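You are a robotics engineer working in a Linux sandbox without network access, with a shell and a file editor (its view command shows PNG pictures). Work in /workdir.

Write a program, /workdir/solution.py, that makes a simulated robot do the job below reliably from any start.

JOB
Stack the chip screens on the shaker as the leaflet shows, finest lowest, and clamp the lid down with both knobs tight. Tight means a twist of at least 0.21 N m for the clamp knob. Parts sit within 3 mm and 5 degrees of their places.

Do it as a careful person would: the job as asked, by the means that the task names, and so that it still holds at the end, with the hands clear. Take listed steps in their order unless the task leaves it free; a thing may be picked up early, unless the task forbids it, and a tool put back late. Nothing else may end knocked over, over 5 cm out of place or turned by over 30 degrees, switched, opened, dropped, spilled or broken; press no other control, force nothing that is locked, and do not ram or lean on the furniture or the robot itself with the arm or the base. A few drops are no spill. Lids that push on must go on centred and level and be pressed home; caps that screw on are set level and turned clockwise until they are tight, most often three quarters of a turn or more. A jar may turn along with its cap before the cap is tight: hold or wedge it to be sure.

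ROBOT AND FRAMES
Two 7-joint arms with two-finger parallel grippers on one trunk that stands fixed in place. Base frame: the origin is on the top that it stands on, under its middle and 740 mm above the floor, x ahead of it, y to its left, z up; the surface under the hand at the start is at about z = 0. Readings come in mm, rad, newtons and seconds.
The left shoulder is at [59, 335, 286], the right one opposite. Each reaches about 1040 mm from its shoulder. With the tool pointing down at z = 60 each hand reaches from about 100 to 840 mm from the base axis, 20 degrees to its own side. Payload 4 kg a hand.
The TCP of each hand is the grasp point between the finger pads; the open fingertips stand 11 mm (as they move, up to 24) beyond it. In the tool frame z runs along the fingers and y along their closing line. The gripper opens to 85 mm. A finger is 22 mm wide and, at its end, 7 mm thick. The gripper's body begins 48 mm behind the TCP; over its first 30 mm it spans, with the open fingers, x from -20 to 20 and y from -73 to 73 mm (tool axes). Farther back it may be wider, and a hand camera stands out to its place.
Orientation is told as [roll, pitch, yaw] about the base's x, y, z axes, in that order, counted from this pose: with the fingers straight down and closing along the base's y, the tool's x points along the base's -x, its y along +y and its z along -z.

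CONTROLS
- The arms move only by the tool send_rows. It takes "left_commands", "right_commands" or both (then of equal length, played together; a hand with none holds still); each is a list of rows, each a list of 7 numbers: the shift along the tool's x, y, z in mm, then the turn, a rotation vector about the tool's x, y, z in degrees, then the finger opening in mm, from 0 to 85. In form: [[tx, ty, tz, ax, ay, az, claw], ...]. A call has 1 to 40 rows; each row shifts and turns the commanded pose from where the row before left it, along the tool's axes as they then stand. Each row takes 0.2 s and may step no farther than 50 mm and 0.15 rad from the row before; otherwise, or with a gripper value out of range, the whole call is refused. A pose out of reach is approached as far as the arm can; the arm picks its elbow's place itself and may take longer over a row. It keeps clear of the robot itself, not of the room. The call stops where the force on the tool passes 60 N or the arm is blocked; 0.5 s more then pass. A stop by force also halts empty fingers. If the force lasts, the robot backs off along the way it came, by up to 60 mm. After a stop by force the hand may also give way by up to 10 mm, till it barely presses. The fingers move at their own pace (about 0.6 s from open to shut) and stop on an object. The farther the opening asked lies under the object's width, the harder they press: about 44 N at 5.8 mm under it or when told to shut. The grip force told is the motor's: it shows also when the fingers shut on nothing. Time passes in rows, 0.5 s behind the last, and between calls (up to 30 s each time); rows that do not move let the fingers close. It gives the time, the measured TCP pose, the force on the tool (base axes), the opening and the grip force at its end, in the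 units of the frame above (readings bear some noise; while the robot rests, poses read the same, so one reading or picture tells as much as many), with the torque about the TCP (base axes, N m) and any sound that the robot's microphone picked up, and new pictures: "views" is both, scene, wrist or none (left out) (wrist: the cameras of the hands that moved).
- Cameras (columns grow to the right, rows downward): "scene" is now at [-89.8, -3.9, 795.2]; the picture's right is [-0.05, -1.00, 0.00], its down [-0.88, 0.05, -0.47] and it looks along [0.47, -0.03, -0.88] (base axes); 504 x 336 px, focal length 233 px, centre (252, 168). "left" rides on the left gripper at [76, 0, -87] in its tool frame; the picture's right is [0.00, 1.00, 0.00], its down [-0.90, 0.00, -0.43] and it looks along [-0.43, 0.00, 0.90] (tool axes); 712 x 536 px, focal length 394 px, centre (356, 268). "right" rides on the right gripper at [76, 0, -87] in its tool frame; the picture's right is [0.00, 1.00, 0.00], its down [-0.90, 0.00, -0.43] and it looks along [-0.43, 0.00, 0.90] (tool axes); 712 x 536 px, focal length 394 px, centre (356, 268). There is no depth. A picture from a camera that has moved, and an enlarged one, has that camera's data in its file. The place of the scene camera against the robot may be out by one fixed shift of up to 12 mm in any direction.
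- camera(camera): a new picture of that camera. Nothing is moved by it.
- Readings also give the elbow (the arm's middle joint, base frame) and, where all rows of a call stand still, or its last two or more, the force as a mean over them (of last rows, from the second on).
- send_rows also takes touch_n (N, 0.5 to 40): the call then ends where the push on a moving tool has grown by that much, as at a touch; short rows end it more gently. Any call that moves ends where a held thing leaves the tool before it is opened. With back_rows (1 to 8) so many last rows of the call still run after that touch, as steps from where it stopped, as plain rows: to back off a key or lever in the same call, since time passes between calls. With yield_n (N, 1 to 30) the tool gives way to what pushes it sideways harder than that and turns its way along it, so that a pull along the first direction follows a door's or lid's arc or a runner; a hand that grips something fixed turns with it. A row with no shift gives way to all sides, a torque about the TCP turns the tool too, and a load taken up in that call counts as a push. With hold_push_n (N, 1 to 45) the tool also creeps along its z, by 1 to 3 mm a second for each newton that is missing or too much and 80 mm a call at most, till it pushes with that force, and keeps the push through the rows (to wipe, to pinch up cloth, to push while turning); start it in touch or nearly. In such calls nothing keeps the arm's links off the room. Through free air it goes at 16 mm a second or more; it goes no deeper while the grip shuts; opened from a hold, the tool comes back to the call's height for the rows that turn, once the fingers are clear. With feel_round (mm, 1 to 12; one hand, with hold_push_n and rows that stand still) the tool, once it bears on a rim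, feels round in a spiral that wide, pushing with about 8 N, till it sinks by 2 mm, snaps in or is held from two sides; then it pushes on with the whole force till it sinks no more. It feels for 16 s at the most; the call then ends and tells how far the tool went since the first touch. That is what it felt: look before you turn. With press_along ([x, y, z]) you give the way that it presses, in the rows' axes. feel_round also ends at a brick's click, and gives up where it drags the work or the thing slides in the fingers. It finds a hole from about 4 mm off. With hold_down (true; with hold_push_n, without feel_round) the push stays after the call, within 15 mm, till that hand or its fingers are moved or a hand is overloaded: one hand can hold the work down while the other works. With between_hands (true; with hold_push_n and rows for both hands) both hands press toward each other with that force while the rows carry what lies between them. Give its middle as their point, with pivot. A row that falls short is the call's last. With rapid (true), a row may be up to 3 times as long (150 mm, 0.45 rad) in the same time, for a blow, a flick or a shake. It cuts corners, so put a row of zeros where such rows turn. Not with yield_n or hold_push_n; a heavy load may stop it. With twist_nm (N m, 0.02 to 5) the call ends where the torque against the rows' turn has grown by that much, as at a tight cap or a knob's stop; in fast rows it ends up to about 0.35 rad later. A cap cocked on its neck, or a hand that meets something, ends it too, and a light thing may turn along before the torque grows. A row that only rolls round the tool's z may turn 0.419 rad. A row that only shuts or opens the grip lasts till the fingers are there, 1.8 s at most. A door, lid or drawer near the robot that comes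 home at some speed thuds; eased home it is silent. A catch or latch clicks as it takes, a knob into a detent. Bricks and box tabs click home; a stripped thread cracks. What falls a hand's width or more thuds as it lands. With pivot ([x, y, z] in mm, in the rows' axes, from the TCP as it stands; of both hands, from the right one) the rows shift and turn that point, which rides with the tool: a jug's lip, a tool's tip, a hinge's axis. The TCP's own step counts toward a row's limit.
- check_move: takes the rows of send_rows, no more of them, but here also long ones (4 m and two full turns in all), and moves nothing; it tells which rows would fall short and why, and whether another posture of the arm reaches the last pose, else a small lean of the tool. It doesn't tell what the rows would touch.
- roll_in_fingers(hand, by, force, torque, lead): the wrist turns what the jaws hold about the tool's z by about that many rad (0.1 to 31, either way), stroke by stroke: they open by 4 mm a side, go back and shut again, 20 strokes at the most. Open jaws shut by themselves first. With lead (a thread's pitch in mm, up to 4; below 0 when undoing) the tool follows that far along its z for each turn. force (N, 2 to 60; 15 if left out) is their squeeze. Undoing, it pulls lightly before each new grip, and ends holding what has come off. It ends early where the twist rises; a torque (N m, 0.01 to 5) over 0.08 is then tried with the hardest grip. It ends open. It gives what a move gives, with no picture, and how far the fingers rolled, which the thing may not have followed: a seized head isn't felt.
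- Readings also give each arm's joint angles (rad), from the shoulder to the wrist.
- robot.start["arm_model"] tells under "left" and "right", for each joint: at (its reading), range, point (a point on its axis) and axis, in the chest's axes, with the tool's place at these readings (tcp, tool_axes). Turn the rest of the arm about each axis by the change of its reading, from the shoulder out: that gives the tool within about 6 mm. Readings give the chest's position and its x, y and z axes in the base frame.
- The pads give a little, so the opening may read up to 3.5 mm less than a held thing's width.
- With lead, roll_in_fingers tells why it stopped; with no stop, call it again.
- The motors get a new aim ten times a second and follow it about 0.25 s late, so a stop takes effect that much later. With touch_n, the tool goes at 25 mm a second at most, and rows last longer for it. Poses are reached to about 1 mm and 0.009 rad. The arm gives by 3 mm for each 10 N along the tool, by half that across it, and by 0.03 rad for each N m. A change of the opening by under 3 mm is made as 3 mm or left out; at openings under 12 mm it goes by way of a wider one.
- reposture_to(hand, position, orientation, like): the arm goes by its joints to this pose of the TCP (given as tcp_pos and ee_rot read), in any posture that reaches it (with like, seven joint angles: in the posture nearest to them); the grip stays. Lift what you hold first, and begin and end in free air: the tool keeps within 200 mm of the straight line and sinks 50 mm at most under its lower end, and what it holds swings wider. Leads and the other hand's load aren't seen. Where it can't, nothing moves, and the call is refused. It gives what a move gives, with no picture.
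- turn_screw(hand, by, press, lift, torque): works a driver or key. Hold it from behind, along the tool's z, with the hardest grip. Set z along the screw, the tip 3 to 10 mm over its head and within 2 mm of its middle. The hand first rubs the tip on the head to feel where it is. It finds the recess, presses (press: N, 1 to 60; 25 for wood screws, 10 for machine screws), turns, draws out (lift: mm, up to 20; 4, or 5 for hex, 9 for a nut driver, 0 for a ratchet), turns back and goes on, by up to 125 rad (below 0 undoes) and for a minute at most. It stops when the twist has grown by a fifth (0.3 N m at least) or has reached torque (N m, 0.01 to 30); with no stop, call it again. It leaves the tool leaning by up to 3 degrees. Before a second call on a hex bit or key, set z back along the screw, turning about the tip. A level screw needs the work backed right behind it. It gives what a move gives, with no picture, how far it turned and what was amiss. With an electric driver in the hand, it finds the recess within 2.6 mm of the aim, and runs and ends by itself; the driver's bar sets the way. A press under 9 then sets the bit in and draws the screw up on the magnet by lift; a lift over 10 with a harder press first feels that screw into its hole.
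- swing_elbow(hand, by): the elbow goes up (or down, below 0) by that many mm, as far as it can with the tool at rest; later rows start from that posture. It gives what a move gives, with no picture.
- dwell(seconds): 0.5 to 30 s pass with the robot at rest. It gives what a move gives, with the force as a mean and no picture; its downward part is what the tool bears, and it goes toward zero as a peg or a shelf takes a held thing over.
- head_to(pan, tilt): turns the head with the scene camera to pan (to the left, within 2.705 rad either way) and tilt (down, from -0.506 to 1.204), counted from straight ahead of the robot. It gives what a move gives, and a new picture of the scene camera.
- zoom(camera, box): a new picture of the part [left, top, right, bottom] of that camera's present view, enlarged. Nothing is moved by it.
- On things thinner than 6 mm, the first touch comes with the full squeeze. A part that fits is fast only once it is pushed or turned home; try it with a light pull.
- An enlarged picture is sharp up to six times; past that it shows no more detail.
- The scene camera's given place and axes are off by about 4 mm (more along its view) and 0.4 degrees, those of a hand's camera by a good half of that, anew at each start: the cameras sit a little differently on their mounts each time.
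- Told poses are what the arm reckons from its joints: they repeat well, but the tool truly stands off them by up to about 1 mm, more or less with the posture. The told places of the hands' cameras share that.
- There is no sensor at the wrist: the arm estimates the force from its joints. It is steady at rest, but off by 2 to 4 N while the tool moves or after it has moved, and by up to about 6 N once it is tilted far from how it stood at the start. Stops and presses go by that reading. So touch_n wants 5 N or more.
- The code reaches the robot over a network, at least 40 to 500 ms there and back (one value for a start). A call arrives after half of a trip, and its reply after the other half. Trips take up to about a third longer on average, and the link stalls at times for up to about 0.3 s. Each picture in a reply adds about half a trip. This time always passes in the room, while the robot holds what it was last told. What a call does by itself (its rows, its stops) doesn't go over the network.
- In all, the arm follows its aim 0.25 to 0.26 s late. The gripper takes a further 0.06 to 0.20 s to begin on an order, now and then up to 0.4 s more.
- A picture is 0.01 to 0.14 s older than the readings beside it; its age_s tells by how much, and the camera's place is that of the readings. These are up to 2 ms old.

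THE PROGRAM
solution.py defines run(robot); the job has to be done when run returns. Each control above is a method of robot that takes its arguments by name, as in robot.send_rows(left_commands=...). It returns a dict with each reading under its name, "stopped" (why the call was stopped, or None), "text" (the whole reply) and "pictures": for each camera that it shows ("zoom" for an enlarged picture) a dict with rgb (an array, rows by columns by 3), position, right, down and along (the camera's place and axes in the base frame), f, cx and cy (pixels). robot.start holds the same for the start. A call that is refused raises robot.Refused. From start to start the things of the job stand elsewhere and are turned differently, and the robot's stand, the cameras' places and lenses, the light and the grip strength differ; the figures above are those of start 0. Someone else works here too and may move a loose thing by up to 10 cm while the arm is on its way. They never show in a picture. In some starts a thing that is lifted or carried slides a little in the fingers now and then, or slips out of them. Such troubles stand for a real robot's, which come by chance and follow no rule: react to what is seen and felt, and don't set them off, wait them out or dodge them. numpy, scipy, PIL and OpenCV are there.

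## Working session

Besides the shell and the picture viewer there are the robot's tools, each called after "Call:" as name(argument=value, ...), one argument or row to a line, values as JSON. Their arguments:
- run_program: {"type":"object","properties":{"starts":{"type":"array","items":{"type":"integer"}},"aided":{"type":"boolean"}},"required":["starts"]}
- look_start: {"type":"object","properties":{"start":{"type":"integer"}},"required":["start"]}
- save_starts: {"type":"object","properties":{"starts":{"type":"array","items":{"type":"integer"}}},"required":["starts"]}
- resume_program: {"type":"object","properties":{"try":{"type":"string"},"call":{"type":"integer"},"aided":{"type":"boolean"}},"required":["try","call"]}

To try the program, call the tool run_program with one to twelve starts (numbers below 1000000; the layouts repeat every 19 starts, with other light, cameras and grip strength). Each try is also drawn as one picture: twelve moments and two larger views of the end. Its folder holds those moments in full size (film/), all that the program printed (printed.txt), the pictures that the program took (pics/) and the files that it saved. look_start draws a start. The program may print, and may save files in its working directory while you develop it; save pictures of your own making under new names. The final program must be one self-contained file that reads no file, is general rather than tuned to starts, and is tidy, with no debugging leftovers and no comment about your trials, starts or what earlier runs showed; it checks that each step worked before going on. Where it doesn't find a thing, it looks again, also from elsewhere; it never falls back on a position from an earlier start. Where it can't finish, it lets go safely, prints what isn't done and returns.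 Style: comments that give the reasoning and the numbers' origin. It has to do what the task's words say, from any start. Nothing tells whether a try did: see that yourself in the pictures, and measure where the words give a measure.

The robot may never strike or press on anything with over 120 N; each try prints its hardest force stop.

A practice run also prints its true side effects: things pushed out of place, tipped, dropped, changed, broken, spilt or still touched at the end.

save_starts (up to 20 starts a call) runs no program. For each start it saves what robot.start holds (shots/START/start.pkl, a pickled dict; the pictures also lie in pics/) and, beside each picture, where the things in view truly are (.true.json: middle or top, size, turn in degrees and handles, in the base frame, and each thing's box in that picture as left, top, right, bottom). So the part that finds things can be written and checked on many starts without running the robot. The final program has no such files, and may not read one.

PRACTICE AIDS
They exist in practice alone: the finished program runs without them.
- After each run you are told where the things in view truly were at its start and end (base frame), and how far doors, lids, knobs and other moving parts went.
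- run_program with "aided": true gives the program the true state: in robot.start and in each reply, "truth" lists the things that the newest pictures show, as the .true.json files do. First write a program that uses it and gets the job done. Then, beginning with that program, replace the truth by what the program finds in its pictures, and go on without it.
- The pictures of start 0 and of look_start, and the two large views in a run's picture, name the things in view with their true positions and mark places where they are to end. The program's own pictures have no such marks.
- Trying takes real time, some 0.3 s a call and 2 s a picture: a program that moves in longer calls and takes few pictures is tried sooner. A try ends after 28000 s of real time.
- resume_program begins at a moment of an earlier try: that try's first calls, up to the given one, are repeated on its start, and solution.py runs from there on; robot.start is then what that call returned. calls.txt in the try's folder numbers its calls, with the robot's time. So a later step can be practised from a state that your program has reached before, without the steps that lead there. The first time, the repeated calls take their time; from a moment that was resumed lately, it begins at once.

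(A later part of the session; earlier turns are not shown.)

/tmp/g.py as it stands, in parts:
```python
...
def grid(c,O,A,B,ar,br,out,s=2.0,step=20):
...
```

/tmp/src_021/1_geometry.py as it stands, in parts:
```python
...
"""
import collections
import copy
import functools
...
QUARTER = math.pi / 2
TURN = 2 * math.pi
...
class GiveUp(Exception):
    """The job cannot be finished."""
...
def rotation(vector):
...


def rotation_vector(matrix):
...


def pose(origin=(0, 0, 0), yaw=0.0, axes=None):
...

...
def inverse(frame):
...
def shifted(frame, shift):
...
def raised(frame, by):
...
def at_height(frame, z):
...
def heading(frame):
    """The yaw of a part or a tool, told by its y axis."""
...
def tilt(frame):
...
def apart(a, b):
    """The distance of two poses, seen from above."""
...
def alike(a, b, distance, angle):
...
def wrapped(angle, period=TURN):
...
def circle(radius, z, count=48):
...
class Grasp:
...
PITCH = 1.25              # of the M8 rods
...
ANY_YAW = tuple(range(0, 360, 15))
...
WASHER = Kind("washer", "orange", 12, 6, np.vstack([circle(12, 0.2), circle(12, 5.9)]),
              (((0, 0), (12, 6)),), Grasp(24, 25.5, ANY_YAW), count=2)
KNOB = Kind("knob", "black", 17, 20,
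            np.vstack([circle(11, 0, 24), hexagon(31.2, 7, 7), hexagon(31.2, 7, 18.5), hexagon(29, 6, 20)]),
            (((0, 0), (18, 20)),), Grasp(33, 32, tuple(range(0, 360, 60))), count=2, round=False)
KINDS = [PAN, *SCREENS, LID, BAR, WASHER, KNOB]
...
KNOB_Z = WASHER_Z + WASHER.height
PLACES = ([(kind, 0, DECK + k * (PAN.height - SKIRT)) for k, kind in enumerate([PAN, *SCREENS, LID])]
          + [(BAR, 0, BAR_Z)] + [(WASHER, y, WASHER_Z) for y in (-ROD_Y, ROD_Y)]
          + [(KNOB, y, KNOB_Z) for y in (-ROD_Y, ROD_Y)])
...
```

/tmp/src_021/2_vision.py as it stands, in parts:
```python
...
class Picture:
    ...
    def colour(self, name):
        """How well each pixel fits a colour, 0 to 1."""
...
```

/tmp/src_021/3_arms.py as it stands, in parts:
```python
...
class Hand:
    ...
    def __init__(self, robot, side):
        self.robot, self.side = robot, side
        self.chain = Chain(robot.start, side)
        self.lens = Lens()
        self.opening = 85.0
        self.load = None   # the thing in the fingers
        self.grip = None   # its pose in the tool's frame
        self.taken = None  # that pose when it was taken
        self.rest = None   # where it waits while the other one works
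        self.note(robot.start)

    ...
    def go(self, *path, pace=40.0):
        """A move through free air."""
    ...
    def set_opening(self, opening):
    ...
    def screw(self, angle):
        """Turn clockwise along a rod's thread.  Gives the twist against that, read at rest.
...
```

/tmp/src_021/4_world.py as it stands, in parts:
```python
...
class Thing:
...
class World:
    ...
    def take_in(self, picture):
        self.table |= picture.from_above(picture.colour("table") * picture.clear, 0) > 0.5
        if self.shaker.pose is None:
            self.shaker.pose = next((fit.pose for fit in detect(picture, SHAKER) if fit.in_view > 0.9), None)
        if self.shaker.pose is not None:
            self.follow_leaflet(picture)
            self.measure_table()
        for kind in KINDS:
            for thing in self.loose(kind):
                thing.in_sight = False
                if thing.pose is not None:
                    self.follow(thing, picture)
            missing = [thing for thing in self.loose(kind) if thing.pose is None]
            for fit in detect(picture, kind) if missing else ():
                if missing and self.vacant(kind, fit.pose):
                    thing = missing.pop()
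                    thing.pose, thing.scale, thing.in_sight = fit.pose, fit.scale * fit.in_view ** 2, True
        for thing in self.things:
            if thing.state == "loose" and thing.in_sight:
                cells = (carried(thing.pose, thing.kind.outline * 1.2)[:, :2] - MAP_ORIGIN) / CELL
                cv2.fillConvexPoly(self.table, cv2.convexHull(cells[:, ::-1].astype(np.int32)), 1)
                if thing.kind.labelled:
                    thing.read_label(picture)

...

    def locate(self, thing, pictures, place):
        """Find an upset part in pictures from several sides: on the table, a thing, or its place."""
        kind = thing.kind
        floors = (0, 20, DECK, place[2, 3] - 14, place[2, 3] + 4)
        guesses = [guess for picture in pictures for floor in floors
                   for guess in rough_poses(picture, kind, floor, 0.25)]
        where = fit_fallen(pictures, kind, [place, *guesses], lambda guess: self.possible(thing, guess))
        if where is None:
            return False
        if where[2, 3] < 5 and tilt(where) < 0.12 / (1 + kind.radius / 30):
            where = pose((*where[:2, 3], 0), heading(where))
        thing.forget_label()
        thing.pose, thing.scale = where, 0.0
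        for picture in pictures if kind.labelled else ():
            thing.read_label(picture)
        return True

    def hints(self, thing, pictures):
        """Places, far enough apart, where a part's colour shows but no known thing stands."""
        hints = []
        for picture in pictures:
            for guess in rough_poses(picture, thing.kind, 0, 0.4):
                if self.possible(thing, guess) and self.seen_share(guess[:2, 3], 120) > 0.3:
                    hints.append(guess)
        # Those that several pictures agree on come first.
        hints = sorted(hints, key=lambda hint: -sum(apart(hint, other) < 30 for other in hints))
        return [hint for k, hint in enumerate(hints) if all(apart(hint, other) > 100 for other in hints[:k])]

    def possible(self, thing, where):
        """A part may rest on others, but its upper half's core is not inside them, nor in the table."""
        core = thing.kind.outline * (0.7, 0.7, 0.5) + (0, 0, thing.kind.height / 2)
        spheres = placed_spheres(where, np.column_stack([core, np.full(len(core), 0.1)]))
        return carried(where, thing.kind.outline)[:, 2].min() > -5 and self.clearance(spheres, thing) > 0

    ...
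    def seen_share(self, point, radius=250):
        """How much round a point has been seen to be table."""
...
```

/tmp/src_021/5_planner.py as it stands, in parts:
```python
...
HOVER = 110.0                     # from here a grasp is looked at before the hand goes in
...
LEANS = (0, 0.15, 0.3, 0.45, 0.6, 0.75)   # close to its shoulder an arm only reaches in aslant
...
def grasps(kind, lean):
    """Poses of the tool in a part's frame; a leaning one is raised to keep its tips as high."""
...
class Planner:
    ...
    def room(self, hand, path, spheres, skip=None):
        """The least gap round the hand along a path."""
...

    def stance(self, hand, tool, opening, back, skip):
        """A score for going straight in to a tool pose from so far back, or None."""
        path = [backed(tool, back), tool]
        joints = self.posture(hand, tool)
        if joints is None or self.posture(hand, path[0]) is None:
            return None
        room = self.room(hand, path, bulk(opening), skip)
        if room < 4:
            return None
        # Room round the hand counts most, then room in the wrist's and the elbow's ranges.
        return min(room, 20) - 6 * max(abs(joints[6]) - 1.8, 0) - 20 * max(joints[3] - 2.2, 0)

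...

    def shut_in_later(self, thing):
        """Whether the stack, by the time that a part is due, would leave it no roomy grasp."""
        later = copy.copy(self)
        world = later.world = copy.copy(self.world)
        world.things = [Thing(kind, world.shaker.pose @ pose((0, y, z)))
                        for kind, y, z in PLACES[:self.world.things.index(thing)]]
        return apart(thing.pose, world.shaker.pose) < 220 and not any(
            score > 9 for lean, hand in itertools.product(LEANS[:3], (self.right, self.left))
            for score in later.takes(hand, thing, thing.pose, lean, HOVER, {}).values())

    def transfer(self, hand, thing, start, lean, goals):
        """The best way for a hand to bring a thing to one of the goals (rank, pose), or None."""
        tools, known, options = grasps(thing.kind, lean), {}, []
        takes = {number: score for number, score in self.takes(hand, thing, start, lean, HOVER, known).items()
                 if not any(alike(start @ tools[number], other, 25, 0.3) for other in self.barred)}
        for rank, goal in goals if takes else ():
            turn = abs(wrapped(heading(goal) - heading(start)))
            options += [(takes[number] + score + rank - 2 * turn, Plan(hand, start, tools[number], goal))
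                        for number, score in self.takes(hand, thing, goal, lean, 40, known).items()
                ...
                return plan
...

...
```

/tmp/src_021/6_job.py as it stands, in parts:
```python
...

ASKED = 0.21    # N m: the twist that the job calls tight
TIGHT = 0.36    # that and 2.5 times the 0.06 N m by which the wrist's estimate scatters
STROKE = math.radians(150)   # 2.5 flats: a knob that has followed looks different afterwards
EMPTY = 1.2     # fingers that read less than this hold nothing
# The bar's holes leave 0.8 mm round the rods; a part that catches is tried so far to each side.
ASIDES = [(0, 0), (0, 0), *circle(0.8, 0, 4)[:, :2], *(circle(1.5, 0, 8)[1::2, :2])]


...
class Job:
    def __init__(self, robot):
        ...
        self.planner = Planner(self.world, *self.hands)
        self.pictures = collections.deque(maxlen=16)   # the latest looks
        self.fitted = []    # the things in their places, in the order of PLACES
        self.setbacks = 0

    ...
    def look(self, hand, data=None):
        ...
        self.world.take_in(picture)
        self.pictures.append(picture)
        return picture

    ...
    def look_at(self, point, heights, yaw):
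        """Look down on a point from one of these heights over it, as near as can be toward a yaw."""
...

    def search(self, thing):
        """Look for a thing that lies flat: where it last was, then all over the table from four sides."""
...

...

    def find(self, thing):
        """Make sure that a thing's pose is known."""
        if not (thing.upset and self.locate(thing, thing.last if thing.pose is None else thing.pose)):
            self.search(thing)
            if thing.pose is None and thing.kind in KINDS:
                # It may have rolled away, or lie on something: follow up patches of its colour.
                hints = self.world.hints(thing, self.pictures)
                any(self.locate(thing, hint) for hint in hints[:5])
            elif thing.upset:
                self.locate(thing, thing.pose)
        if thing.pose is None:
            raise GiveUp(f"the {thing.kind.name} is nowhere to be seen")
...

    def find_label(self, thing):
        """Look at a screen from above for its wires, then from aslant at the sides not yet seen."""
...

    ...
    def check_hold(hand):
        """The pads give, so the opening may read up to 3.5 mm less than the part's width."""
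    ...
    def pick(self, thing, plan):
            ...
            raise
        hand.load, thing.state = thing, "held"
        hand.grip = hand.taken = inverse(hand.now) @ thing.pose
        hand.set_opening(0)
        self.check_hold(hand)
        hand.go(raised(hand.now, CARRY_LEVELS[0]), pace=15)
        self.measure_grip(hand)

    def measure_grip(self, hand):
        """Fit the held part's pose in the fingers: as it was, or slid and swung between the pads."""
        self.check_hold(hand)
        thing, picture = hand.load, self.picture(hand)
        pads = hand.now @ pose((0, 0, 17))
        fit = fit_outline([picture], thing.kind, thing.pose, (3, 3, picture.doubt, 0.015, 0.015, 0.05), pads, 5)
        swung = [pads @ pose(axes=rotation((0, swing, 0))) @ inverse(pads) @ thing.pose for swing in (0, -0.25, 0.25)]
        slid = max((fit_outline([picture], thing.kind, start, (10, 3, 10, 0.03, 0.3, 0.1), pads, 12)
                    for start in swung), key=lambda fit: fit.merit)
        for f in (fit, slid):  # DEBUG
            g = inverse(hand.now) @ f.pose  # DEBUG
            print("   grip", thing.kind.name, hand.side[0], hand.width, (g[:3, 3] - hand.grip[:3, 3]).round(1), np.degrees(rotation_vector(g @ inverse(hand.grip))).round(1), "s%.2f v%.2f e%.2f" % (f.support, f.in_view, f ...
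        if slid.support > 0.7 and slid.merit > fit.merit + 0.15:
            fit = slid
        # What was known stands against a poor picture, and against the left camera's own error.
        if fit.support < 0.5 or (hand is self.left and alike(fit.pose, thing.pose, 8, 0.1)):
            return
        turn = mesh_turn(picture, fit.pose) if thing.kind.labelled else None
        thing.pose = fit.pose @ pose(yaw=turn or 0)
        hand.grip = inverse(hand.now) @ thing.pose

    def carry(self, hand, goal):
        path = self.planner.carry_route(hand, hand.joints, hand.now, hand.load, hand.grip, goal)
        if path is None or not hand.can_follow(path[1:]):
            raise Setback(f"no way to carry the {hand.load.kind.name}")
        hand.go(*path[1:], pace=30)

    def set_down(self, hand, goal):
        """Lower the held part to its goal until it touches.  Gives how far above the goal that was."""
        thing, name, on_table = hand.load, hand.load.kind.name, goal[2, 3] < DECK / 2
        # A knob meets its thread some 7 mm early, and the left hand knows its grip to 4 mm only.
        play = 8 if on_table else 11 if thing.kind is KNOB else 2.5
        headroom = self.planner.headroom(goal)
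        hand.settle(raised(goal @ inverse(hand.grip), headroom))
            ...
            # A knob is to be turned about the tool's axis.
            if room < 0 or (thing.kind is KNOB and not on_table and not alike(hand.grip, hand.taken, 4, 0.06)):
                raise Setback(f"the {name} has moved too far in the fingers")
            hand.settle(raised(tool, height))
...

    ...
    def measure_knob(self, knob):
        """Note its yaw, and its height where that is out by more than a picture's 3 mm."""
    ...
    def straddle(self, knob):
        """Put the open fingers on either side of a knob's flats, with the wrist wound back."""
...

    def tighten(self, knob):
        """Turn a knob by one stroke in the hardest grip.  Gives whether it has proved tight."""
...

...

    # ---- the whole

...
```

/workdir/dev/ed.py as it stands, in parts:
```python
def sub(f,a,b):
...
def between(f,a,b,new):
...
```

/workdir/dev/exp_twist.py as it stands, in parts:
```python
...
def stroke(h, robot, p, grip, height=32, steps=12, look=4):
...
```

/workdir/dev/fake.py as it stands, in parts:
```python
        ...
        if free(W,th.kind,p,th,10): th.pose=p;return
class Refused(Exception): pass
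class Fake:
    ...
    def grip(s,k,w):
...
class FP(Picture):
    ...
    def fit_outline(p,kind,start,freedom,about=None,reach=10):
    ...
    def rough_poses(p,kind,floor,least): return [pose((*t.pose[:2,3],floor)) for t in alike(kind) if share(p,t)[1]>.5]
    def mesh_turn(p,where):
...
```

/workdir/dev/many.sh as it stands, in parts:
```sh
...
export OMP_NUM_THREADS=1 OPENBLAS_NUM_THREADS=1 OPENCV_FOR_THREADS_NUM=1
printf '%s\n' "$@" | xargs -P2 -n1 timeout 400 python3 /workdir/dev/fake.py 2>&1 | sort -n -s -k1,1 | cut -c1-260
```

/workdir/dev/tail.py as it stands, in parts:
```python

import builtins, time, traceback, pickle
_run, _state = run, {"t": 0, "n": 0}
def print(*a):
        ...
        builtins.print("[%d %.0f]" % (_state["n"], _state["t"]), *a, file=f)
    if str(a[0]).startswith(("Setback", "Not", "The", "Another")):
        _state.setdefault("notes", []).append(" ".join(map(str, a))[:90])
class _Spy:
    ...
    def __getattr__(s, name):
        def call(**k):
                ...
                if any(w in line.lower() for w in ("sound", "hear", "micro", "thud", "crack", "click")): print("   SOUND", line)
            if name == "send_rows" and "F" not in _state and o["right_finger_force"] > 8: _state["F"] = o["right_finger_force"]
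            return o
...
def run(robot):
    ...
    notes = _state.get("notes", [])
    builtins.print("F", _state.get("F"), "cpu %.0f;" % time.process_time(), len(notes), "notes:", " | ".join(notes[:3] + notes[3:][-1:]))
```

```bash
cd /workdir && cat > /tmp/e.py <<'EOF'
import sys;sys.path.insert(0,'/workdir/dev')
from ed import *
# memory
sub('1_geometry.py','import collections\n','')
sub('6_job.py','''        self.pictures = collections.deque(maxlen=16)   # the latest looks
''','')
sub('6_job.py','''        self.pictures.append(picture)
''','''        picture.classes.clear()
''')
between('4_world.py','    def hints(self','    def possible(','''    def hints(self, thing, picture):
        """Places where a part's colour shows but no known thing stands."""
        return [guess for guess in rough_poses(picture, thing.kind, 0, 0.4)
                if self.possible(thing, guess) and self.seen_share(guess[:2, 3], 120) > 0.3]

''')
between('6_job.py','    def search(self','    def locate(self','''    def sweep(self, thing):
        """Points, heights and yaws to look from: where a thing last was, then all over from four sides."""
        if thing.last is not None:
            for height, yaw in ((260, 0), (320, QUARTER), (320, -QUARTER)):
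                yield (*thing.last[:2, 3], 0), height, yaw
        for yaw, height, xs in ((-QUARTER, 380, [330]), (QUARTER, 380, [330]),
                                (0, 320, [170, 480]), (math.pi, 320, [170, 480])):
            world, done = self.world, []
            # The table's known stretch grows with each picture; its least known part comes first.
            while points := [(x, y, 0) for x in xs for y in np.arange(world.right + 130, world.left - 120, 20)
                             if all(math.dist((x, y, 0), other) > 240 for other in done)]:
                done.append(min(points, key=lambda point: world.seen_share(point)
                                + abs(point[1] - self.right.now[1, 3]) / 4000))
                yield done[-1], height, yaw

    def search(self, thing):
        """Look for a thing that lies flat; failing that, follow up patches of its colour."""
        hints = []
        for point, height, yaw in self.sweep(thing):
            picture = self.look_at(point, [height], yaw)
            if thing.pose is not None:
                return not thing.upset or self.locate(thing, thing.pose)
            if picture and thing.kind in KINDS:
                hints += self.world.hints(thing, picture)
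        # It may have rolled away, or lie on something.  What several pictures agree on comes first.
        hints = sorted(hints, key=lambda hint: -sum(apart(hint, other) < 30 for other in hints))
        hints = [hint for k, hint in enumerate(hints) if all(apart(hint, other) > 100 for other in hints[:k])]
        return any(self.locate(thing, hint) for hint in hints[:5])

''')
between('6_job.py','    def find(self','    def find_label(','''    def find(self, thing):
        """Make sure that a thing's pose is known."""
        if thing.upset:
            self.locate(thing, thing.last if thing.pose is None else thing.pose)
        if thing.pose is None:
            self.search(thing)
        if thing.pose is None:
            raise GiveUp(f"the {thing.kind.name} is nowhere to be seen")
        thing.upset = False

''')
sub('6_job.py','''            if thing.pose is not None:
                return not thing.upset or self.locate(thing, thing.pose)
''','''            if thing.pose is not None:
                if thing.upset:
                    self.locate(thing, thing.pose)
                return
''')
sub('6_job.py','''        return any(self.locate(thing, hint) for hint in hints[:5])
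''','''        for hint in hints[:5]:
            if self.locate(thing, hint):
                return
''')
# grip
sub('3_arms.py','''        self.rest = None ''','''        self.depth = None  # how far along the fingers it seemed to be in pictures
        self.rest = None ''')
sub('6_job.py','''        hand.load, thing.state = thing, "held"
        hand.grip = hand.taken = inverse(hand.now) @ thing.pose
        hand.set_opening(0)
        self.check_hold(hand)
''','''        hand.load, hand.depth, thing.state = thing, None, "held"
        hand.grip = hand.taken = inverse(hand.now) @ thing.pose
        hand.set_opening(0)
        self.measure_grip(hand)
''')
between('6_job.py','    def measure_grip(self','    def carry(self','''    def measure_grip(self, hand):
        """Fit the held part's pose in the fingers: as it was, slid along them, or swung between the pads.

        A picture tells depth to 3 mm only, but a change of depth to 0.5 mm.  So the first
        one is taken before the part is lifted, and later ones are compared with it.
        """
        self.check_hold(hand)
        thing, picture, pads = hand.load, self.picture(hand), hand.now @ pose((0, 0, 17))

        def fitted(start, slide, swing):
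            freedom = (3 + slide / 2, 3, slide, 0.003 + swing / 10, 0.003 + swing, 0.05)
            return fit_outline([picture], thing.kind, start, freedom, pads, 12 if swing else 5)

        slid = fitted(thing.pose, 6, 0)
        swung = max((fitted(pads @ pose(axes=rotation((0, swing, 0))) @ inverse(pads) @ thing.pose, 10, 0.3)
                     for swing in (0, -0.25, 0.25)), key=lambda fit: fit.merit)
        has_swung = swung.support > 0.7 and swung.merit > slid.merit + 0.15
        depth = (inverse(hand.now) @ (swung if has_swung else slid).pose)[2, 3]
        was = hand.depth  # DEBUG
        if has_swung or hand.depth is None:
            hand.depth = depth
        elif slid.support > 0.7 and abs(depth - hand.depth) > 1.3:
            thing.pose, hand.depth = shifted(thing.pose, hand.now[:3, 2] * (depth - hand.depth)), depth
        fit = swung if has_swung else fitted(thing.pose, 0, 0)
        print("   grip", thing.kind.name, hand.side[0], hand.width, "depth %.1f" % (depth - (hand.grip[2, 3] if was is None else was)), "SWUNG" if has_swung else "SLID" if was not in (None, hand.depth) else "", *["| %s %s s%.2f v%.2f e%.2f" % (((inverse(hand.now) @ f.pose)[:3, 3] - hand.grip[:3, 3]).round(1), np.degrees(rotation_vector(inverse(hand.now) @ f.pose @ inverse(hand.grip))).round(1), f.support, f.in_view, f.error) for f in (fit, slid, swung)])  # DEBUG
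        # What was known stands against a poor picture, and against the left camera's own error.
        if fit.support > 0.5 and not (hand is self.left and alike(fit.pose, thing.pose, 8, 0.1)):
            turn = mesh_turn(picture, fit.pose) if thing.kind.labelled else None
            thing.pose = fit.pose @ pose(yaw=turn or 0)
        hand.grip = inverse(hand.now) @ thing.pose

''')
sub('6_job.py','''        # A knob meets its thread some 7 mm early, and the left hand knows its grip to 4 mm only.
        play = 8 if on_table else 11 if thing.kind is KNOB else 2.5
''','''        # What catches stays 8 mm or more too high.  A knob meets its thread some 7 mm early.
        play = 8 if on_table else 11 if thing.kind is KNOB else 4
''')
sub('6_job.py','''            if room < 0 or (thing.kind is KNOB and not on_table and not alike(hand.grip, hand.taken, 4, 0.06)):
''','''            moved = inverse(hand.taken) @ hand.grip
            if room < 0 or (thing.kind is KNOB and not on_table and (apart(moved, pose()) > 3.5 or tilt(moved) > 0.06)):
''')
sub('6_job.py','''# The bar's holes leave 0.8 mm round the rods; a part that catches is tried so far to each side.
ASIDES = [(0, 0), (0, 0), *circle(0.8, 0, 4)[:, :2], *(circle(1.5, 0, 8)[1::2, :2])]
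''','''# The holes leave some 0.7 mm round the rods, so a part that catches is tried on a 1 mm grid.
ASIDES = [(0, 0), (0, 0), *circle(1, 0, 6)[[0, 3, 1, 4, 2, 5], :2], *circle(1.9, 0, 12)[:, :2]]
''')
sub('1_geometry.py','Grasp(24, 25.5, ANY_YAW)','Grasp(24, 24.8, ANY_YAW)')
between('5_planner.py','    def shut_in_later(','    def transfer(self','''    def shut_in_later(self, thing):
        """Whether the stack, by the time that a part is due, would leave no steep grasp 8 mm of room."""
        later = copy.copy(self)
        world = later.world = copy.copy(self.world)
        world.things = [Thing(kind, world.shaker.pose @ pose((0, y, z)))
                        for kind, y, z in PLACES[:self.world.things.index(thing)]]
        return apart(thing.pose, world.shaker.pose) < 220 and not any(
            later.stance(hand, thing.pose @ grasp, thing.kind.grasp.opening, HOVER, thing, 8) is not None
            for lean in LEANS[:3] for hand in (self.right, self.left) for grasp in grasps(thing.kind, lean))

''')
sub('5_planner.py','def stance(self, hand, tool, opening, back, skip):','def stance(self, hand, tool, opening, back, skip, least_room=4):')
sub('5_planner.py','        if room < 4:\n','        if room < least_room:\n')
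# tightening
between('6_job.py','ASKED = 0.21','EMPTY = 1.2','''ASKED = 0.21    # N m: the twist that the job calls tight
TIGHT = 0.35    # that and twice the 0.07 N m by which a mean of three readings is uncertain
PEAK = 1.8      # fingers that slip over a knob's corners twist it by so many times their mean
STROKE = math.radians(150)   # 2.5 flats: a knob that has followed looks different afterwards
''')
between('6_job.py','    def tighten(self','    # ---- the whole','''    def stroke(self, knob, opening, limit):
        """Turn the fingers round a knob in 15 steps, or till the twist is at a limit.  Gives the readings."""
        hand, twists = self.right, []
        hand.set_opening(opening)
        # The first step only takes up the give of the pads.
        hand.screw(STROKE / 15)
        while len(twists) < 3 or (len(twists) < 14 and np.mean(twists[-3:]) < limit):
            twists.append(hand.screw(STROKE / 15))
        hand.set_opening(KNOB.grasp.opening)
        hand.go(raised(hand.now, 70), pace=20)
        return np.array(twists)

    def tighten(self, knob, zero):
        """One stroke in the hardest grip.  Gives the twist that the knob withstood, or None if it gave."""
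        self.straddle(knob)
        before = heading(knob.pose)
        twists = self.stroke(knob, 0, zero + TIGHT) - zero
        # A weak grip slips before it gets to TIGHT; then the knob stays put.
        stayed = self.measure_knob(knob) and abs(wrapped(heading(knob.pose) - before, TURN / 6)) < 0.15
        print("   stroke", round(knob.pose[1, 3]), len(twists), "stayed" if stayed else "", round(math.degrees(wrapped(before - heading(knob.pose), TURN / 6))), "zero %.2f mean %.2f" % (zero, twists.mean()), np.round(twists[-6:], 2), knob.pose[2, 3].round(1), self.right.joints[6])  # DEBUG
        if twists[-3:].mean() >= TIGHT:
            return twists[-3:].mean()
        if stayed:
            return PEAK * twists.mean()
        knob.pose = at_height(knob.pose, max(knob.pose[2, 3] - PITCH * STROKE / TURN, KNOB_Z - 1.5))
        return None

    def clamp(self):
        """The bar rocks on the lid's boss, so the knobs take turns until each has held twice running."""
        knobs, held = self.fitted[-2:], []
        # The wrist's estimate of the twist is off by up to 0.2 N m; open fingers show by how much.
        self.straddle(knobs[1])
        zero = self.stroke(knobs[1], KNOB.grasp.opening, math.inf).mean()
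        # Fifteen strokes take a knob down by 8 mm, far more than is left.
        for knob in knobs * 15:
            twist = self.tighten(knob, zero)
            held = [] if twist is None else held + [twist]
            if len(held) >= 4 and np.mean(held) > ASKED:
                print(f"The knobs withstand a twist of about {np.mean(held):.2f} N m.")
                return True
            if len(held) == 8:
                break
        raise GiveUp("the knobs do not prove tight")

''')
sub('6_job.py','''    def stroke(self, knob, opening, limit):''','''    def stroke(self, opening, limit):''')
sub('6_job.py','self.stroke(knob, 0, zero + TIGHT)','self.stroke(0, zero + TIGHT)')
sub('6_job.py','self.stroke(knobs[1], KNOB','self.stroke(KNOB')
EOF
python3 /tmp/e.py && sed -i 's/if str(a\[0\]).startswith(("Setback", "Not", "The", "Another")):/if str(a[0]).startswith(("Setback", "Not", "The", "Another")):/' dev/tail.py && python3 - <<'EOF'
s=open('/workdir/dev/tail.py').read()
s=s.replace('''if name == "send_rows" and "F" not in _state and o["right_finger_force"] > 8: _state["F"] = o["right_finger_force"]''','''if name == "send_rows" and 30 < o["right_gripper_width"] < 35: _state["F"] = o["right_finger_force"]''')
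s=s.replace('''"cpu %.0f;" % time.process_time(),''','''"cpu %.0f mem %d;" % (time.process_time(), resource.getrusage(0).ru_maxrss / 1000),''').replace('traceback, pickle','traceback, pickle, resource')
open('/workdir/dev/tail.py','w').write(s)
EOF
./build.sh dev/tail.py && sed -i 's/p.classes={.table.:m};p.bodies/p.classes=Keep({"table":m});p.bodies/; s/^class Refused(Exception): pass/class Refused(Exception): pass\nclass Keep(dict):\n    def clear(s): pass/' dev/fake.py && time dev/many.sh 7 8 1 18
```

```text
2086 solution.py
1 OK t1338 cpu52 picks28 rep0 pics139 gap2 0  
7 OK t1239 cpu131 picks27 rep5 pics128 gap1 0  
8 OK t1358 cpu138 picks28 rep4 pics138 gap2 0  
18 OK t1311 cpu58 picks28 rep3 pics137 gap2 0  
real	3m19.092s
user	6m20.410s
sys	0m2.760s
```

```bash
cd /workdir && rm -rf /tmp/src_025 && cp -r src /tmp/src_025
```

```text
(no output)
```

Call:
run_program(
  starts=[112,113,114,115,116,117,118,119,121,122],
)

```text
start 112: the program ran to its end; ended at 1661 s after 813 calls; force stops 0; side effects: none; picture: runs/025_start112/film.png
truly, at the start (base frame, mm): catch pan middle [387.0, -45.0, 18.0], turned -6.0 degrees; blue screen middle [121.0, -661.0, 18.0], turned -175.0 degrees; green screen middle [336.0, -192.0, 18.0], turned -94.0 degrees; yellow screen middle [279.0, -644.0, 18.0], turned 109.0 degrees; red screen middle [114.0, -116.0, 18.0], turned 170.0 degrees; screen lid middle [451.0, -581.0, 15.0], turned 94.0 degrees; clamp bar middle [207.0, -382.0, 6.0], turned 129.0 degrees; nylon washer middle [623.0, -320.0, 3.0], turned 159.0 degrees; nylon washer middle [554.0, -320.0, 3.0], turned 4.0 degrees; clamp knob middle [310.0, -502.0, 10.0], turned 90.0 degrees; leaflet middle [634.0, -585.0, 133.0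], turned -90.0 degrees
truly, at the end (base frame, mm): catch pan middle [416.0, -385.0, 58.0], turned -5.0 degrees; blue screen middle [417.0, -385.0, 86.0], turned -90.0 degrees; green screen middle [415.0, -385.0, 114.0], turned -90.0 degrees; yellow screen middle [414.0, -385.0, 142.0], turned -90.0 degrees; red screen middle [414.0, -385.0, 170.0], turned -89.0 degrees; screen lid middle [415.0, -385.0, 195.0], turned 93.0 degrees; clamp bar middle [414.0, -386.0, 216.0], turned 90.0 degrees; nylon washer middle [415.0, -302.0, 224.0], turned 158.0 degrees; nylon washer middle [415.0, -466.0, 225.0], turned 5.0 degrees; clamp knob middle [415.0, -467.0, 238.0], turned 119.0 degrees; clamp knob middle [415.0, -303.0, 237.0], turned 58.0 degrees
F 35.0 cpu 146 mem 250; 3 notes: Setback: the blue screen does not seem to sit right | Setback: the grip on the knob reads 0.0 mm | The knobs withstand a twist of about 0.37 N m.

start 113: the program ran to its end; ended at 1695 s after 876 calls; force stops 0; side effects: none; picture: runs/025_start113/film.png
truly, at the start (base frame, mm): catch pan middle [483.0, 346.0, 18.0], turned -39.0 degrees; blue screen middle [229.0, -474.0, 18.0], turned -73.0 degrees; green screen middle [358.0, 154.0, 18.0], turned -107.0 degrees; yellow screen middle [438.0, -466.0, 18.0], turned -86.0 degrees; red screen middle [130.0, 172.0, 18.0], turned -11.0 degrees; screen lid middle [301.0, -296.0, 15.0], turned 94.0 degrees; clamp bar middle [555.0, 102.0, 6.0], turned -152.0 degrees; nylon washer middle [549.0, -66.0, 3.0], turned -25.0 degrees; nylon washer middle [319.0, -104.0, 3.0], turned 37.0 degrees; clamp knob middle [228.0, -81.0, 10.0], turned 108.0 degrees; clamp knob middle [177.0, -313.0, 10.0], turned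 179.0 degrees
truly, at the end (base frame, mm): catch pan middle [415.0, -86.0, 58.0], turned -39.0 degrees; blue screen middle [415.0, -86.0, 86.0], turned -90.0 degrees; green screen middle [416.0, -86.0, 114.0], turned -90.0 degrees; yellow screen middle [415.0, -85.0, 142.0], turned -91.0 degrees; red screen middle [414.0, -85.0, 170.0], turned -90.0 degrees; screen lid middle [414.0, -84.0, 195.0], turned 90.0 degrees; clamp bar middle [414.0, -86.0, 216.0], turned -90.0 degrees; nylon washer middle [416.0, -167.0, 224.0], turned 23.0 degrees; clamp knob middle [415.0, -167.0, 237.0], turned 5.0 degrees; clamp knob middle [415.0, -3.0, 238.0], turned -83.0 degrees
F 22.9 cpu 97 mem 272; 2 notes: Setback: the red screen does not seem to sit right | The knobs withstand a twist of about 0.33 N m.

start 114: the program ran to its end; ended at 1783 s after 955 calls; force stops 0; side effects: none; picture: runs/025_start114/film.png
truly, at the start (base frame, mm): catch pan middle [498.0, 393.0, 18.0], turned 77.0 degrees; blue screen middle [190.0, -473.0, 18.0], turned -172.0 degrees; green screen middle [183.0, 166.0, 18.0], turned -101.0 degrees; yellow screen middle [386.0, -442.0, 18.0], turned 1.0 degrees; red screen middle [340.0, 415.0, 18.0], turned 93.0 degrees; screen lid middle [345.0, -255.0, 15.0], turned -70.0 degrees; clamp bar middle [219.0, 16.0, 6.0], turned -155.0 degrees; nylon washer middle [345.0, 144.0, 3.0], turned -48.0 degrees; nylon washer middle [527.0, 166.0, 3.0], turned 109.0 degrees; clamp knob middle [215.0, -127.0, 10.0], turned 149.0 degrees; clamp knob middle [121.0, -169.0, 10.0], turned 94.0 degrees; leaflet middle [634.0, -235.0, 133.0], turned -90.0 degrees
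truly, at the end (base frame, mm): catch pan middle [416.0, -35.0, 58.0], turned 75.0 degrees; blue screen middle [416.0, -35.0, 86.0], turned -90.0 degrees; green screen middle [415.0, -35.0, 114.0], turned -90.0 degrees; yellow screen middle [415.0, -34.0, 142.0], turned -90.0 degrees; red screen middle [415.0, -36.0, 170.0], turned -90.0 degrees; screen lid middle [415.0, -36.0, 195.0], turned -98.0 degrees; clamp bar middle [416.0, -35.0, 216.0], turned -90.0 degrees; clamp knob middle [415.0, -117.0, 237.0], turned 25.0 degrees; clamp knob middle [415.0, 47.0, 238.0], turned -9.0 degrees
F 37.9 cpu 71 mem 265; 1 notes: The knobs withstand a twist of about 0.35 N m.

start 115: the program ran to its end; ended at 1756 s after 921 calls; force stops 0; side effects: none; picture: runs/025_start115/film.png
truly, at the start (base frame, mm): catch pan middle [546.0, 64.0, 18.0], turned 104.0 degrees; blue screen middle [194.0, -586.0, 18.0], turned 29.0 degrees; green screen middle [304.0, 16.0, 18.0], turned -72.0 degrees; yellow screen middle [400.0, -574.0, 18.0], turned -99.0 degrees; red screen middle [207.0, 220.0, 18.0], turned -124.0 degrees; screen lid middle [428.0, -377.0, 15.0], turned 81.0 degrees; clamp bar middle [200.0, -118.0, 6.0], turned 90.0 degrees; nylon washer middle [284.0, -251.0, 3.0], turned -4.0 degrees; nylon washer middle [318.0, -115.0, 3.0], turned 37.0 degrees; clamp knob middle [120.0, -253.0, 10.0], turned -29.0 degrees; clamp knob middle [302.0, -330.0, 10.0], turned -111.0 degrees
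truly, at the end (base frame, mm): catch pan middle [415.0, -185.0, 58.0], turned 105.0 degrees; blue screen middle [416.0, -185.0, 86.0], turned -90.0 degrees; green screen middle [416.0, -185.0, 114.0], turned -90.0 degrees; yellow screen middle [416.0, -185.0, 142.0], turned -90.0 degrees; red screen middle [416.0, -184.0, 170.0], turned -90.0 degrees; screen lid middle [417.0, -184.0, 195.0], turned 82.0 degrees; clamp bar middle [415.0, -186.0, 216.0], turned 90.0 degrees; nylon washer middle [416.0, -267.0, 224.0], turned -1.0 degrees; clamp knob middle [415.0, -103.0, 238.0], turned -43.0 degrees; clamp knob middle [415.0, -267.0, 237.0], turned 133.0 degrees
F 44.1 cpu 144 mem 246; 4 notes: Setback: the grip on the washer reads 0.0 mm | Setback: the right hand was stopped: stopped in row 5 (right hand): the held thing left th | Setback: the right hand was stopped: stopped in row 5 (right hand): the held thing left th | The knobs withstand a twist of about 0.53 N m.

start 116: the program ran to its end; ended at 1611 s after 749 calls; force stops 0; side effects: none; picture: runs/025_start116/film.png
truly, at the start (base frame, mm): catch pan middle [519.0, 327.0, 18.0], turned -173.0 degrees; blue screen middle [210.0, -505.0, 18.0], turned 88.0 degrees; green screen middle [172.0, 44.0, 18.0], turned -94.0 degrees; yellow screen middle [405.0, -555.0, 18.0], turned -166.0 degrees; red screen middle [264.0, 327.0, 18.0], turned 96.0 degrees; screen lid middle [424.0, -315.0, 15.0], turned 98.0 degrees; clamp bar middle [266.0, -169.0, 6.0], turned -83.0 degrees; nylon washer middle [564.0, 35.0, 3.0], turned 29.0 degrees; nylon washer middle [387.0, 69.0, 3.0], turned 94.0 degrees; clamp knob middle [149.0, -265.0, 10.0], turned -99.0 degrees; clamp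 knob middle [85.0, -248.0, 10.0], turned -142.0 degrees; leaflet middle [634.0, -285.0, 133.0], turned -90.0 degrees
truly, at the end (base frame, mm): catch pan middle [415.0, -85.0, 58.0], turned 154.0 degrees; blue screen middle [416.0, -86.0, 86.0], turned -90.0 degrees; green screen middle [415.0, -85.0, 114.0], turned -90.0 degrees; yellow screen middle [415.0, -85.0, 142.0], turned -90.0 degrees; red screen middle [416.0, -84.0, 170.0], turned -90.0 degrees; screen lid middle [416.0, -83.0, 195.0], turned 97.0 degrees; clamp bar middle [415.0, -86.0, 216.0], turned -90.0 degrees; nylon washer middle [416.0, -166.0, 224.0], turned 122.0 degrees; clamp knob middle [415.0, -167.0, 237.0], turned 131.0 degrees; clamp knob middle [415.0, -3.0, 238.0], turned 155.0 degrees
F 44.3 cpu 85 mem 271; 3 notes: Setback: the left arm cannot take the knob that way | Setback: the right arm cannot take the knob that way | The knobs withstand a twist of about 0.44 N m.

start 117: the program ran to its end; ended at 1552 s after 844 calls; force stops 0; side effects: none; picture: runs/025_start117/film.png
truly, at the start (base frame, mm): catch pan middle [540.0, 436.0, 18.0], turned 28.0 degrees; blue screen middle [296.0, -289.0, 18.0], turned -83.0 degrees; green screen middle [218.0, 164.0, 18.0], turned 179.0 degrees; yellow screen middle [390.0, -464.0, 18.0], turned 144.0 degrees; red screen middle [362.0, 408.0, 18.0], turned 96.0 degrees; screen lid middle [457.0, -221.0, 15.0], turned 3.0 degrees; clamp bar middle [148.0, -140.0, 6.0], turned 112.0 degrees; nylon washer middle [446.0, 205.0, 3.0], turned 109.0 degrees; nylon washer middle [432.0, 279.0, 3.0], turned 95.0 degrees; clamp knob middle [261.0, -102.0, 10.0], turned -136.0 degrees; clamp knob middle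 [119.0, 36.0, 10.0], turned 57.0 degrees; leaflet middle [634.0, -185.0, 133.0], turned -90.0 degrees
truly, at the end (base frame, mm): catch pan middle [415.0, 15.0, 58.0], turned 28.0 degrees; blue screen middle [415.0, 15.0, 86.0], turned -89.0 degrees; green screen middle [415.0, 15.0, 114.0], turned -90.0 degrees; yellow screen middle [415.0, 14.0, 142.0], turned -90.0 degrees; red screen middle [414.0, 15.0, 170.0], turned -90.0 degrees; screen lid middle [414.0, 16.0, 195.0], turned 5.0 degrees; clamp bar middle [415.0, 15.0, 216.0], turned 90.0 degrees; nylon washer middle [414.0, 97.0, 224.0], turned 97.0 degrees; clamp knob middle [415.0, -67.0, 238.0], turned -149.0 degrees; clamp knob middle [415.0, 97.0, 237.0], turned -105.0 degrees
F 28.1 cpu 79 mem 264; 2 notes: Setback: the knob has moved too far in the fingers | The knobs withstand a twist of about 0.41 N m.

start 118: the program ran to its end; ended at 1616 s after 918 calls; force stops 0; side effects: none; picture: runs/025_start118/film.png
truly, at the start (base frame, mm): catch pan middle [519.0, 401.0, 18.0], turned -90.0 degrees; blue screen middle [224.0, -377.0, 18.0], turned -161.0 degrees; green screen middle [132.0, 132.0, 18.0], turned 162.0 degrees; yellow screen middle [430.0, -371.0, 18.0], turned -76.0 degrees; red screen middle [237.0, 390.0, 18.0], turned 100.0 degrees; screen lid middle [314.0, -172.0, 15.0], turned 82.0 degrees; clamp bar middle [268.0, 14.0, 6.0], turned 84.0 degrees; nylon washer middle [453.0, 186.0, 3.0], turned -141.0 degrees; nylon washer middle [576.0, 117.0, 3.0], turned -133.0 degrees; clamp knob middle [172.0, -100.0, 10.0], turned 59.0 degrees; clamp knob middle [116.0, -17.0, 10.0], turned 108.0 degrees; leaflet middle [627.0, -212.0, 133.0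], turned -90.0 degrees
truly, at the end (base frame, mm): catch pan middle [415.0, 16.0, 58.0], turned -60.0 degrees; blue screen middle [416.0, 15.0, 86.0], turned -90.0 degrees; green screen middle [415.0, 15.0, 114.0], turned -90.0 degrees; yellow screen middle [416.0, 16.0, 142.0], turned -90.0 degrees; red screen middle [415.0, 16.0, 170.0], turned -90.0 degrees; screen lid middle [415.0, 15.0, 195.0], turned 84.0 degrees; clamp bar middle [415.0, 15.0, 216.0], turned 90.0 degrees; clamp knob middle [415.0, -67.0, 237.0], turned -123.0 degrees; clamp knob middle [415.0, 97.0, 238.0], turned 98.0 degrees
F 35.5 cpu 103 mem 267; 2 notes: Setback: the knob has moved too far in the fingers | The knobs withstand a twist of about 0.41 N m.

start 119: the program ran to its end; ended at 1547 s after 793 calls; force stops 0; side effects: none; picture: runs/025_start119/film.png
truly, at the start (base frame, mm): catch pan middle [463.0, 305.0, 18.0], turned -3.0 degrees; blue screen middle [207.0, -347.0, 18.0], turned 116.0 degrees; green screen middle [227.0, 65.0, 18.0], turned -130.0 degrees; yellow screen middle [400.0, -425.0, 18.0], turned 85.0 degrees; red screen middle [361.0, 499.0, 18.0], turned 73.0 degrees; screen lid middle [450.0, -205.0, 15.0], turned 87.0 degrees; clamp bar middle [99.0, -158.0, 6.0], turned 132.0 degrees; nylon washer middle [305.0, 192.0, 3.0], turned 149.0 degrees; clamp knob middle [278.0, -82.0, 10.0], turned 169.0 degrees; clamp knob middle [332.0, -246.0, 10.0], turned 78.0 degrees; leaflet middle [634.0, -185.0, 133.0], turned -90.0 degrees
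truly, at the end (base frame, mm): catch pan middle [416.0, 15.0, 58.0], turned -32.0 degrees; blue screen middle [417.0, 15.0, 86.0], turned -90.0 degrees; green screen middle [416.0, 15.0, 114.0], turned -90.0 degrees; yellow screen middle [416.0, 15.0, 142.0], turned -90.0 degrees; red screen middle [415.0, 16.0, 170.0], turned -90.0 degrees; screen lid middle [416.0, 15.0, 195.0], turned -122.0 degrees; clamp bar middle [414.0, 15.0, 216.0], turned 90.0 degrees; nylon washer middle [416.0, -67.0, 224.0], turned 151.0 degrees; clamp knob middle [415.0, -67.0, 237.0], turned 3.0 degrees; clamp knob middle [415.0, 97.0, 238.0], turned -3.0 degrees
F 41.7 cpu 77 mem 274; 1 notes: The knobs withstand a twist of about 0.50 N m.

start 121: the program ran to its end; ended at 1683 s after 955 calls; force stops 0; side effects: none; picture: runs/025_start121/film.png
truly, at the start (base frame, mm): catch pan middle [413.0, 272.0, 18.0], turned -158.0 degrees; green screen middle [429.0, 51.0, 18.0], turned 35.0 degrees; yellow screen middle [372.0, -579.0, 18.0], turned -49.0 degrees; red screen middle [231.0, 192.0, 18.0], turned 25.0 degrees; screen lid middle [413.0, -413.0, 15.0], turned 95.0 degrees; clamp bar middle [152.0, -67.0, 6.0], turned 73.0 degrees; nylon washer middle [522.0, -134.0, 3.0], turned -84.0 degrees; nylon washer middle [296.0, -156.0, 3.0], turned -40.0 degrees; clamp knob middle [264.0, -445.0, 10.0], turned 149.0 degrees; clamp knob middle [291.0, -297.0, 10.0], turned 137.0 degrees
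truly, at the end (base frame, mm): catch pan middle [415.0, -186.0, 58.0], turned -131.0 degrees; blue screen middle [415.0, -186.0, 86.0], turned -90.0 degrees; green screen middle [414.0, -186.0, 114.0], turned -90.0 degrees; yellow screen middle [415.0, -185.0, 142.0], turned -90.0 degrees; red screen middle [416.0, -184.0, 170.0], turned -90.0 degrees; screen lid middle [415.0, -185.0, 195.0], turned 94.0 degrees; clamp bar middle [416.0, -186.0, 216.0], turned 90.0 degrees; nylon washer middle [416.0, -103.0, 225.0], turned -83.0 degrees; nylon washer middle [415.0, -267.0, 224.0], turned -132.0 degrees; clamp knob middle [415.0, -103.0, 238.0], turned 61.0 degrees; clamp knob middle [415.0, -267.0, 237.0], turned 2.0 degrees
F 21.8 cpu 131 mem 244; 3 notes: Setback: the blue screen is not where it was | Setback: the yellow screen does not seem to sit right | The knobs withstand a twist of about 0.25 N m.

start 122: the program ran to its end; ended at 1578 s after 830 calls; force stops 0; side effects: none; picture: runs/025_start122/film.png
truly, at the start (base frame, mm): catch pan middle [458.0, -89.0, 18.0], turned 168.0 degrees; blue screen middle [212.0, -599.0, 18.0], turned 179.0 degrees; green screen middle [45.0, -157.0, 18.0], turned -131.0 degrees; yellow screen middle [399.0, -666.0, 18.0], turned -88.0 degrees; red screen middle [250.0, 148.0, 18.0], turned 158.0 degrees; screen lid middle [403.0, -520.0, 15.0], turned 91.0 degrees; clamp bar middle [192.0, -280.0, 6.0], turned -97.0 degrees; nylon washer middle [473.0, -249.0, 3.0], turned -176.0 degrees; clamp knob middle [251.0, -277.0, 10.0], turned 97.0 degrees; leaflet middle [584.0, -535.0, 133.0], turned -90.0 degrees
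truly, at the end (base frame, mm): catch pan middle [365.0, -335.0, 58.0], turned 166.0 degrees; blue screen middle [364.0, -335.0, 86.0], turned -90.0 degrees; green screen middle [365.0, -335.0, 114.0], turned -90.0 degrees; yellow screen middle [365.0, -334.0, 142.0], turned -91.0 degrees; red screen middle [365.0, -334.0, 170.0], turned -90.0 degrees; screen lid middle [366.0, -335.0, 195.0], turned 89.0 degrees; clamp bar middle [365.0, -335.0, 216.0], turned -90.0 degrees; nylon washer middle [365.0, -417.0, 225.0], turned 93.0 degrees; nylon washer middle [365.0, -253.0, 225.0], turned 114.0 degrees; clamp knob middle [365.0, -253.0, 238.0], turned 106.0 degrees; clamp knob middle [365.0, -417.0, 237.0], turned 11.0 degrees
F 37.8 cpu 150 mem 236; 3 notes: Setback: the catch pan is not where it was | Setback: the catch pan is not where it was | The knobs withstand a twist of about 0.39 N m.
```

```bash
cd /workdir; ls; wc -l src/*; ls runs | tail -15
```

```text
__pycache__
build.sh
dev
pics
runs
shots
solution.py
src
start0
   281 src/1_geometry.py
   468 src/2_vision.py
   188 src/3_arms.py
   204 src/4_world.py
   310 src/5_planner.py
   604 src/6_job.py
  2055 total
021_start110
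021_start111
022_start108
023_start108
024_start108
025_start112
025_start113
025_start114
025_start115
025_start116
025_start117
025_start118
025_start119
025_start121
025_start122
```

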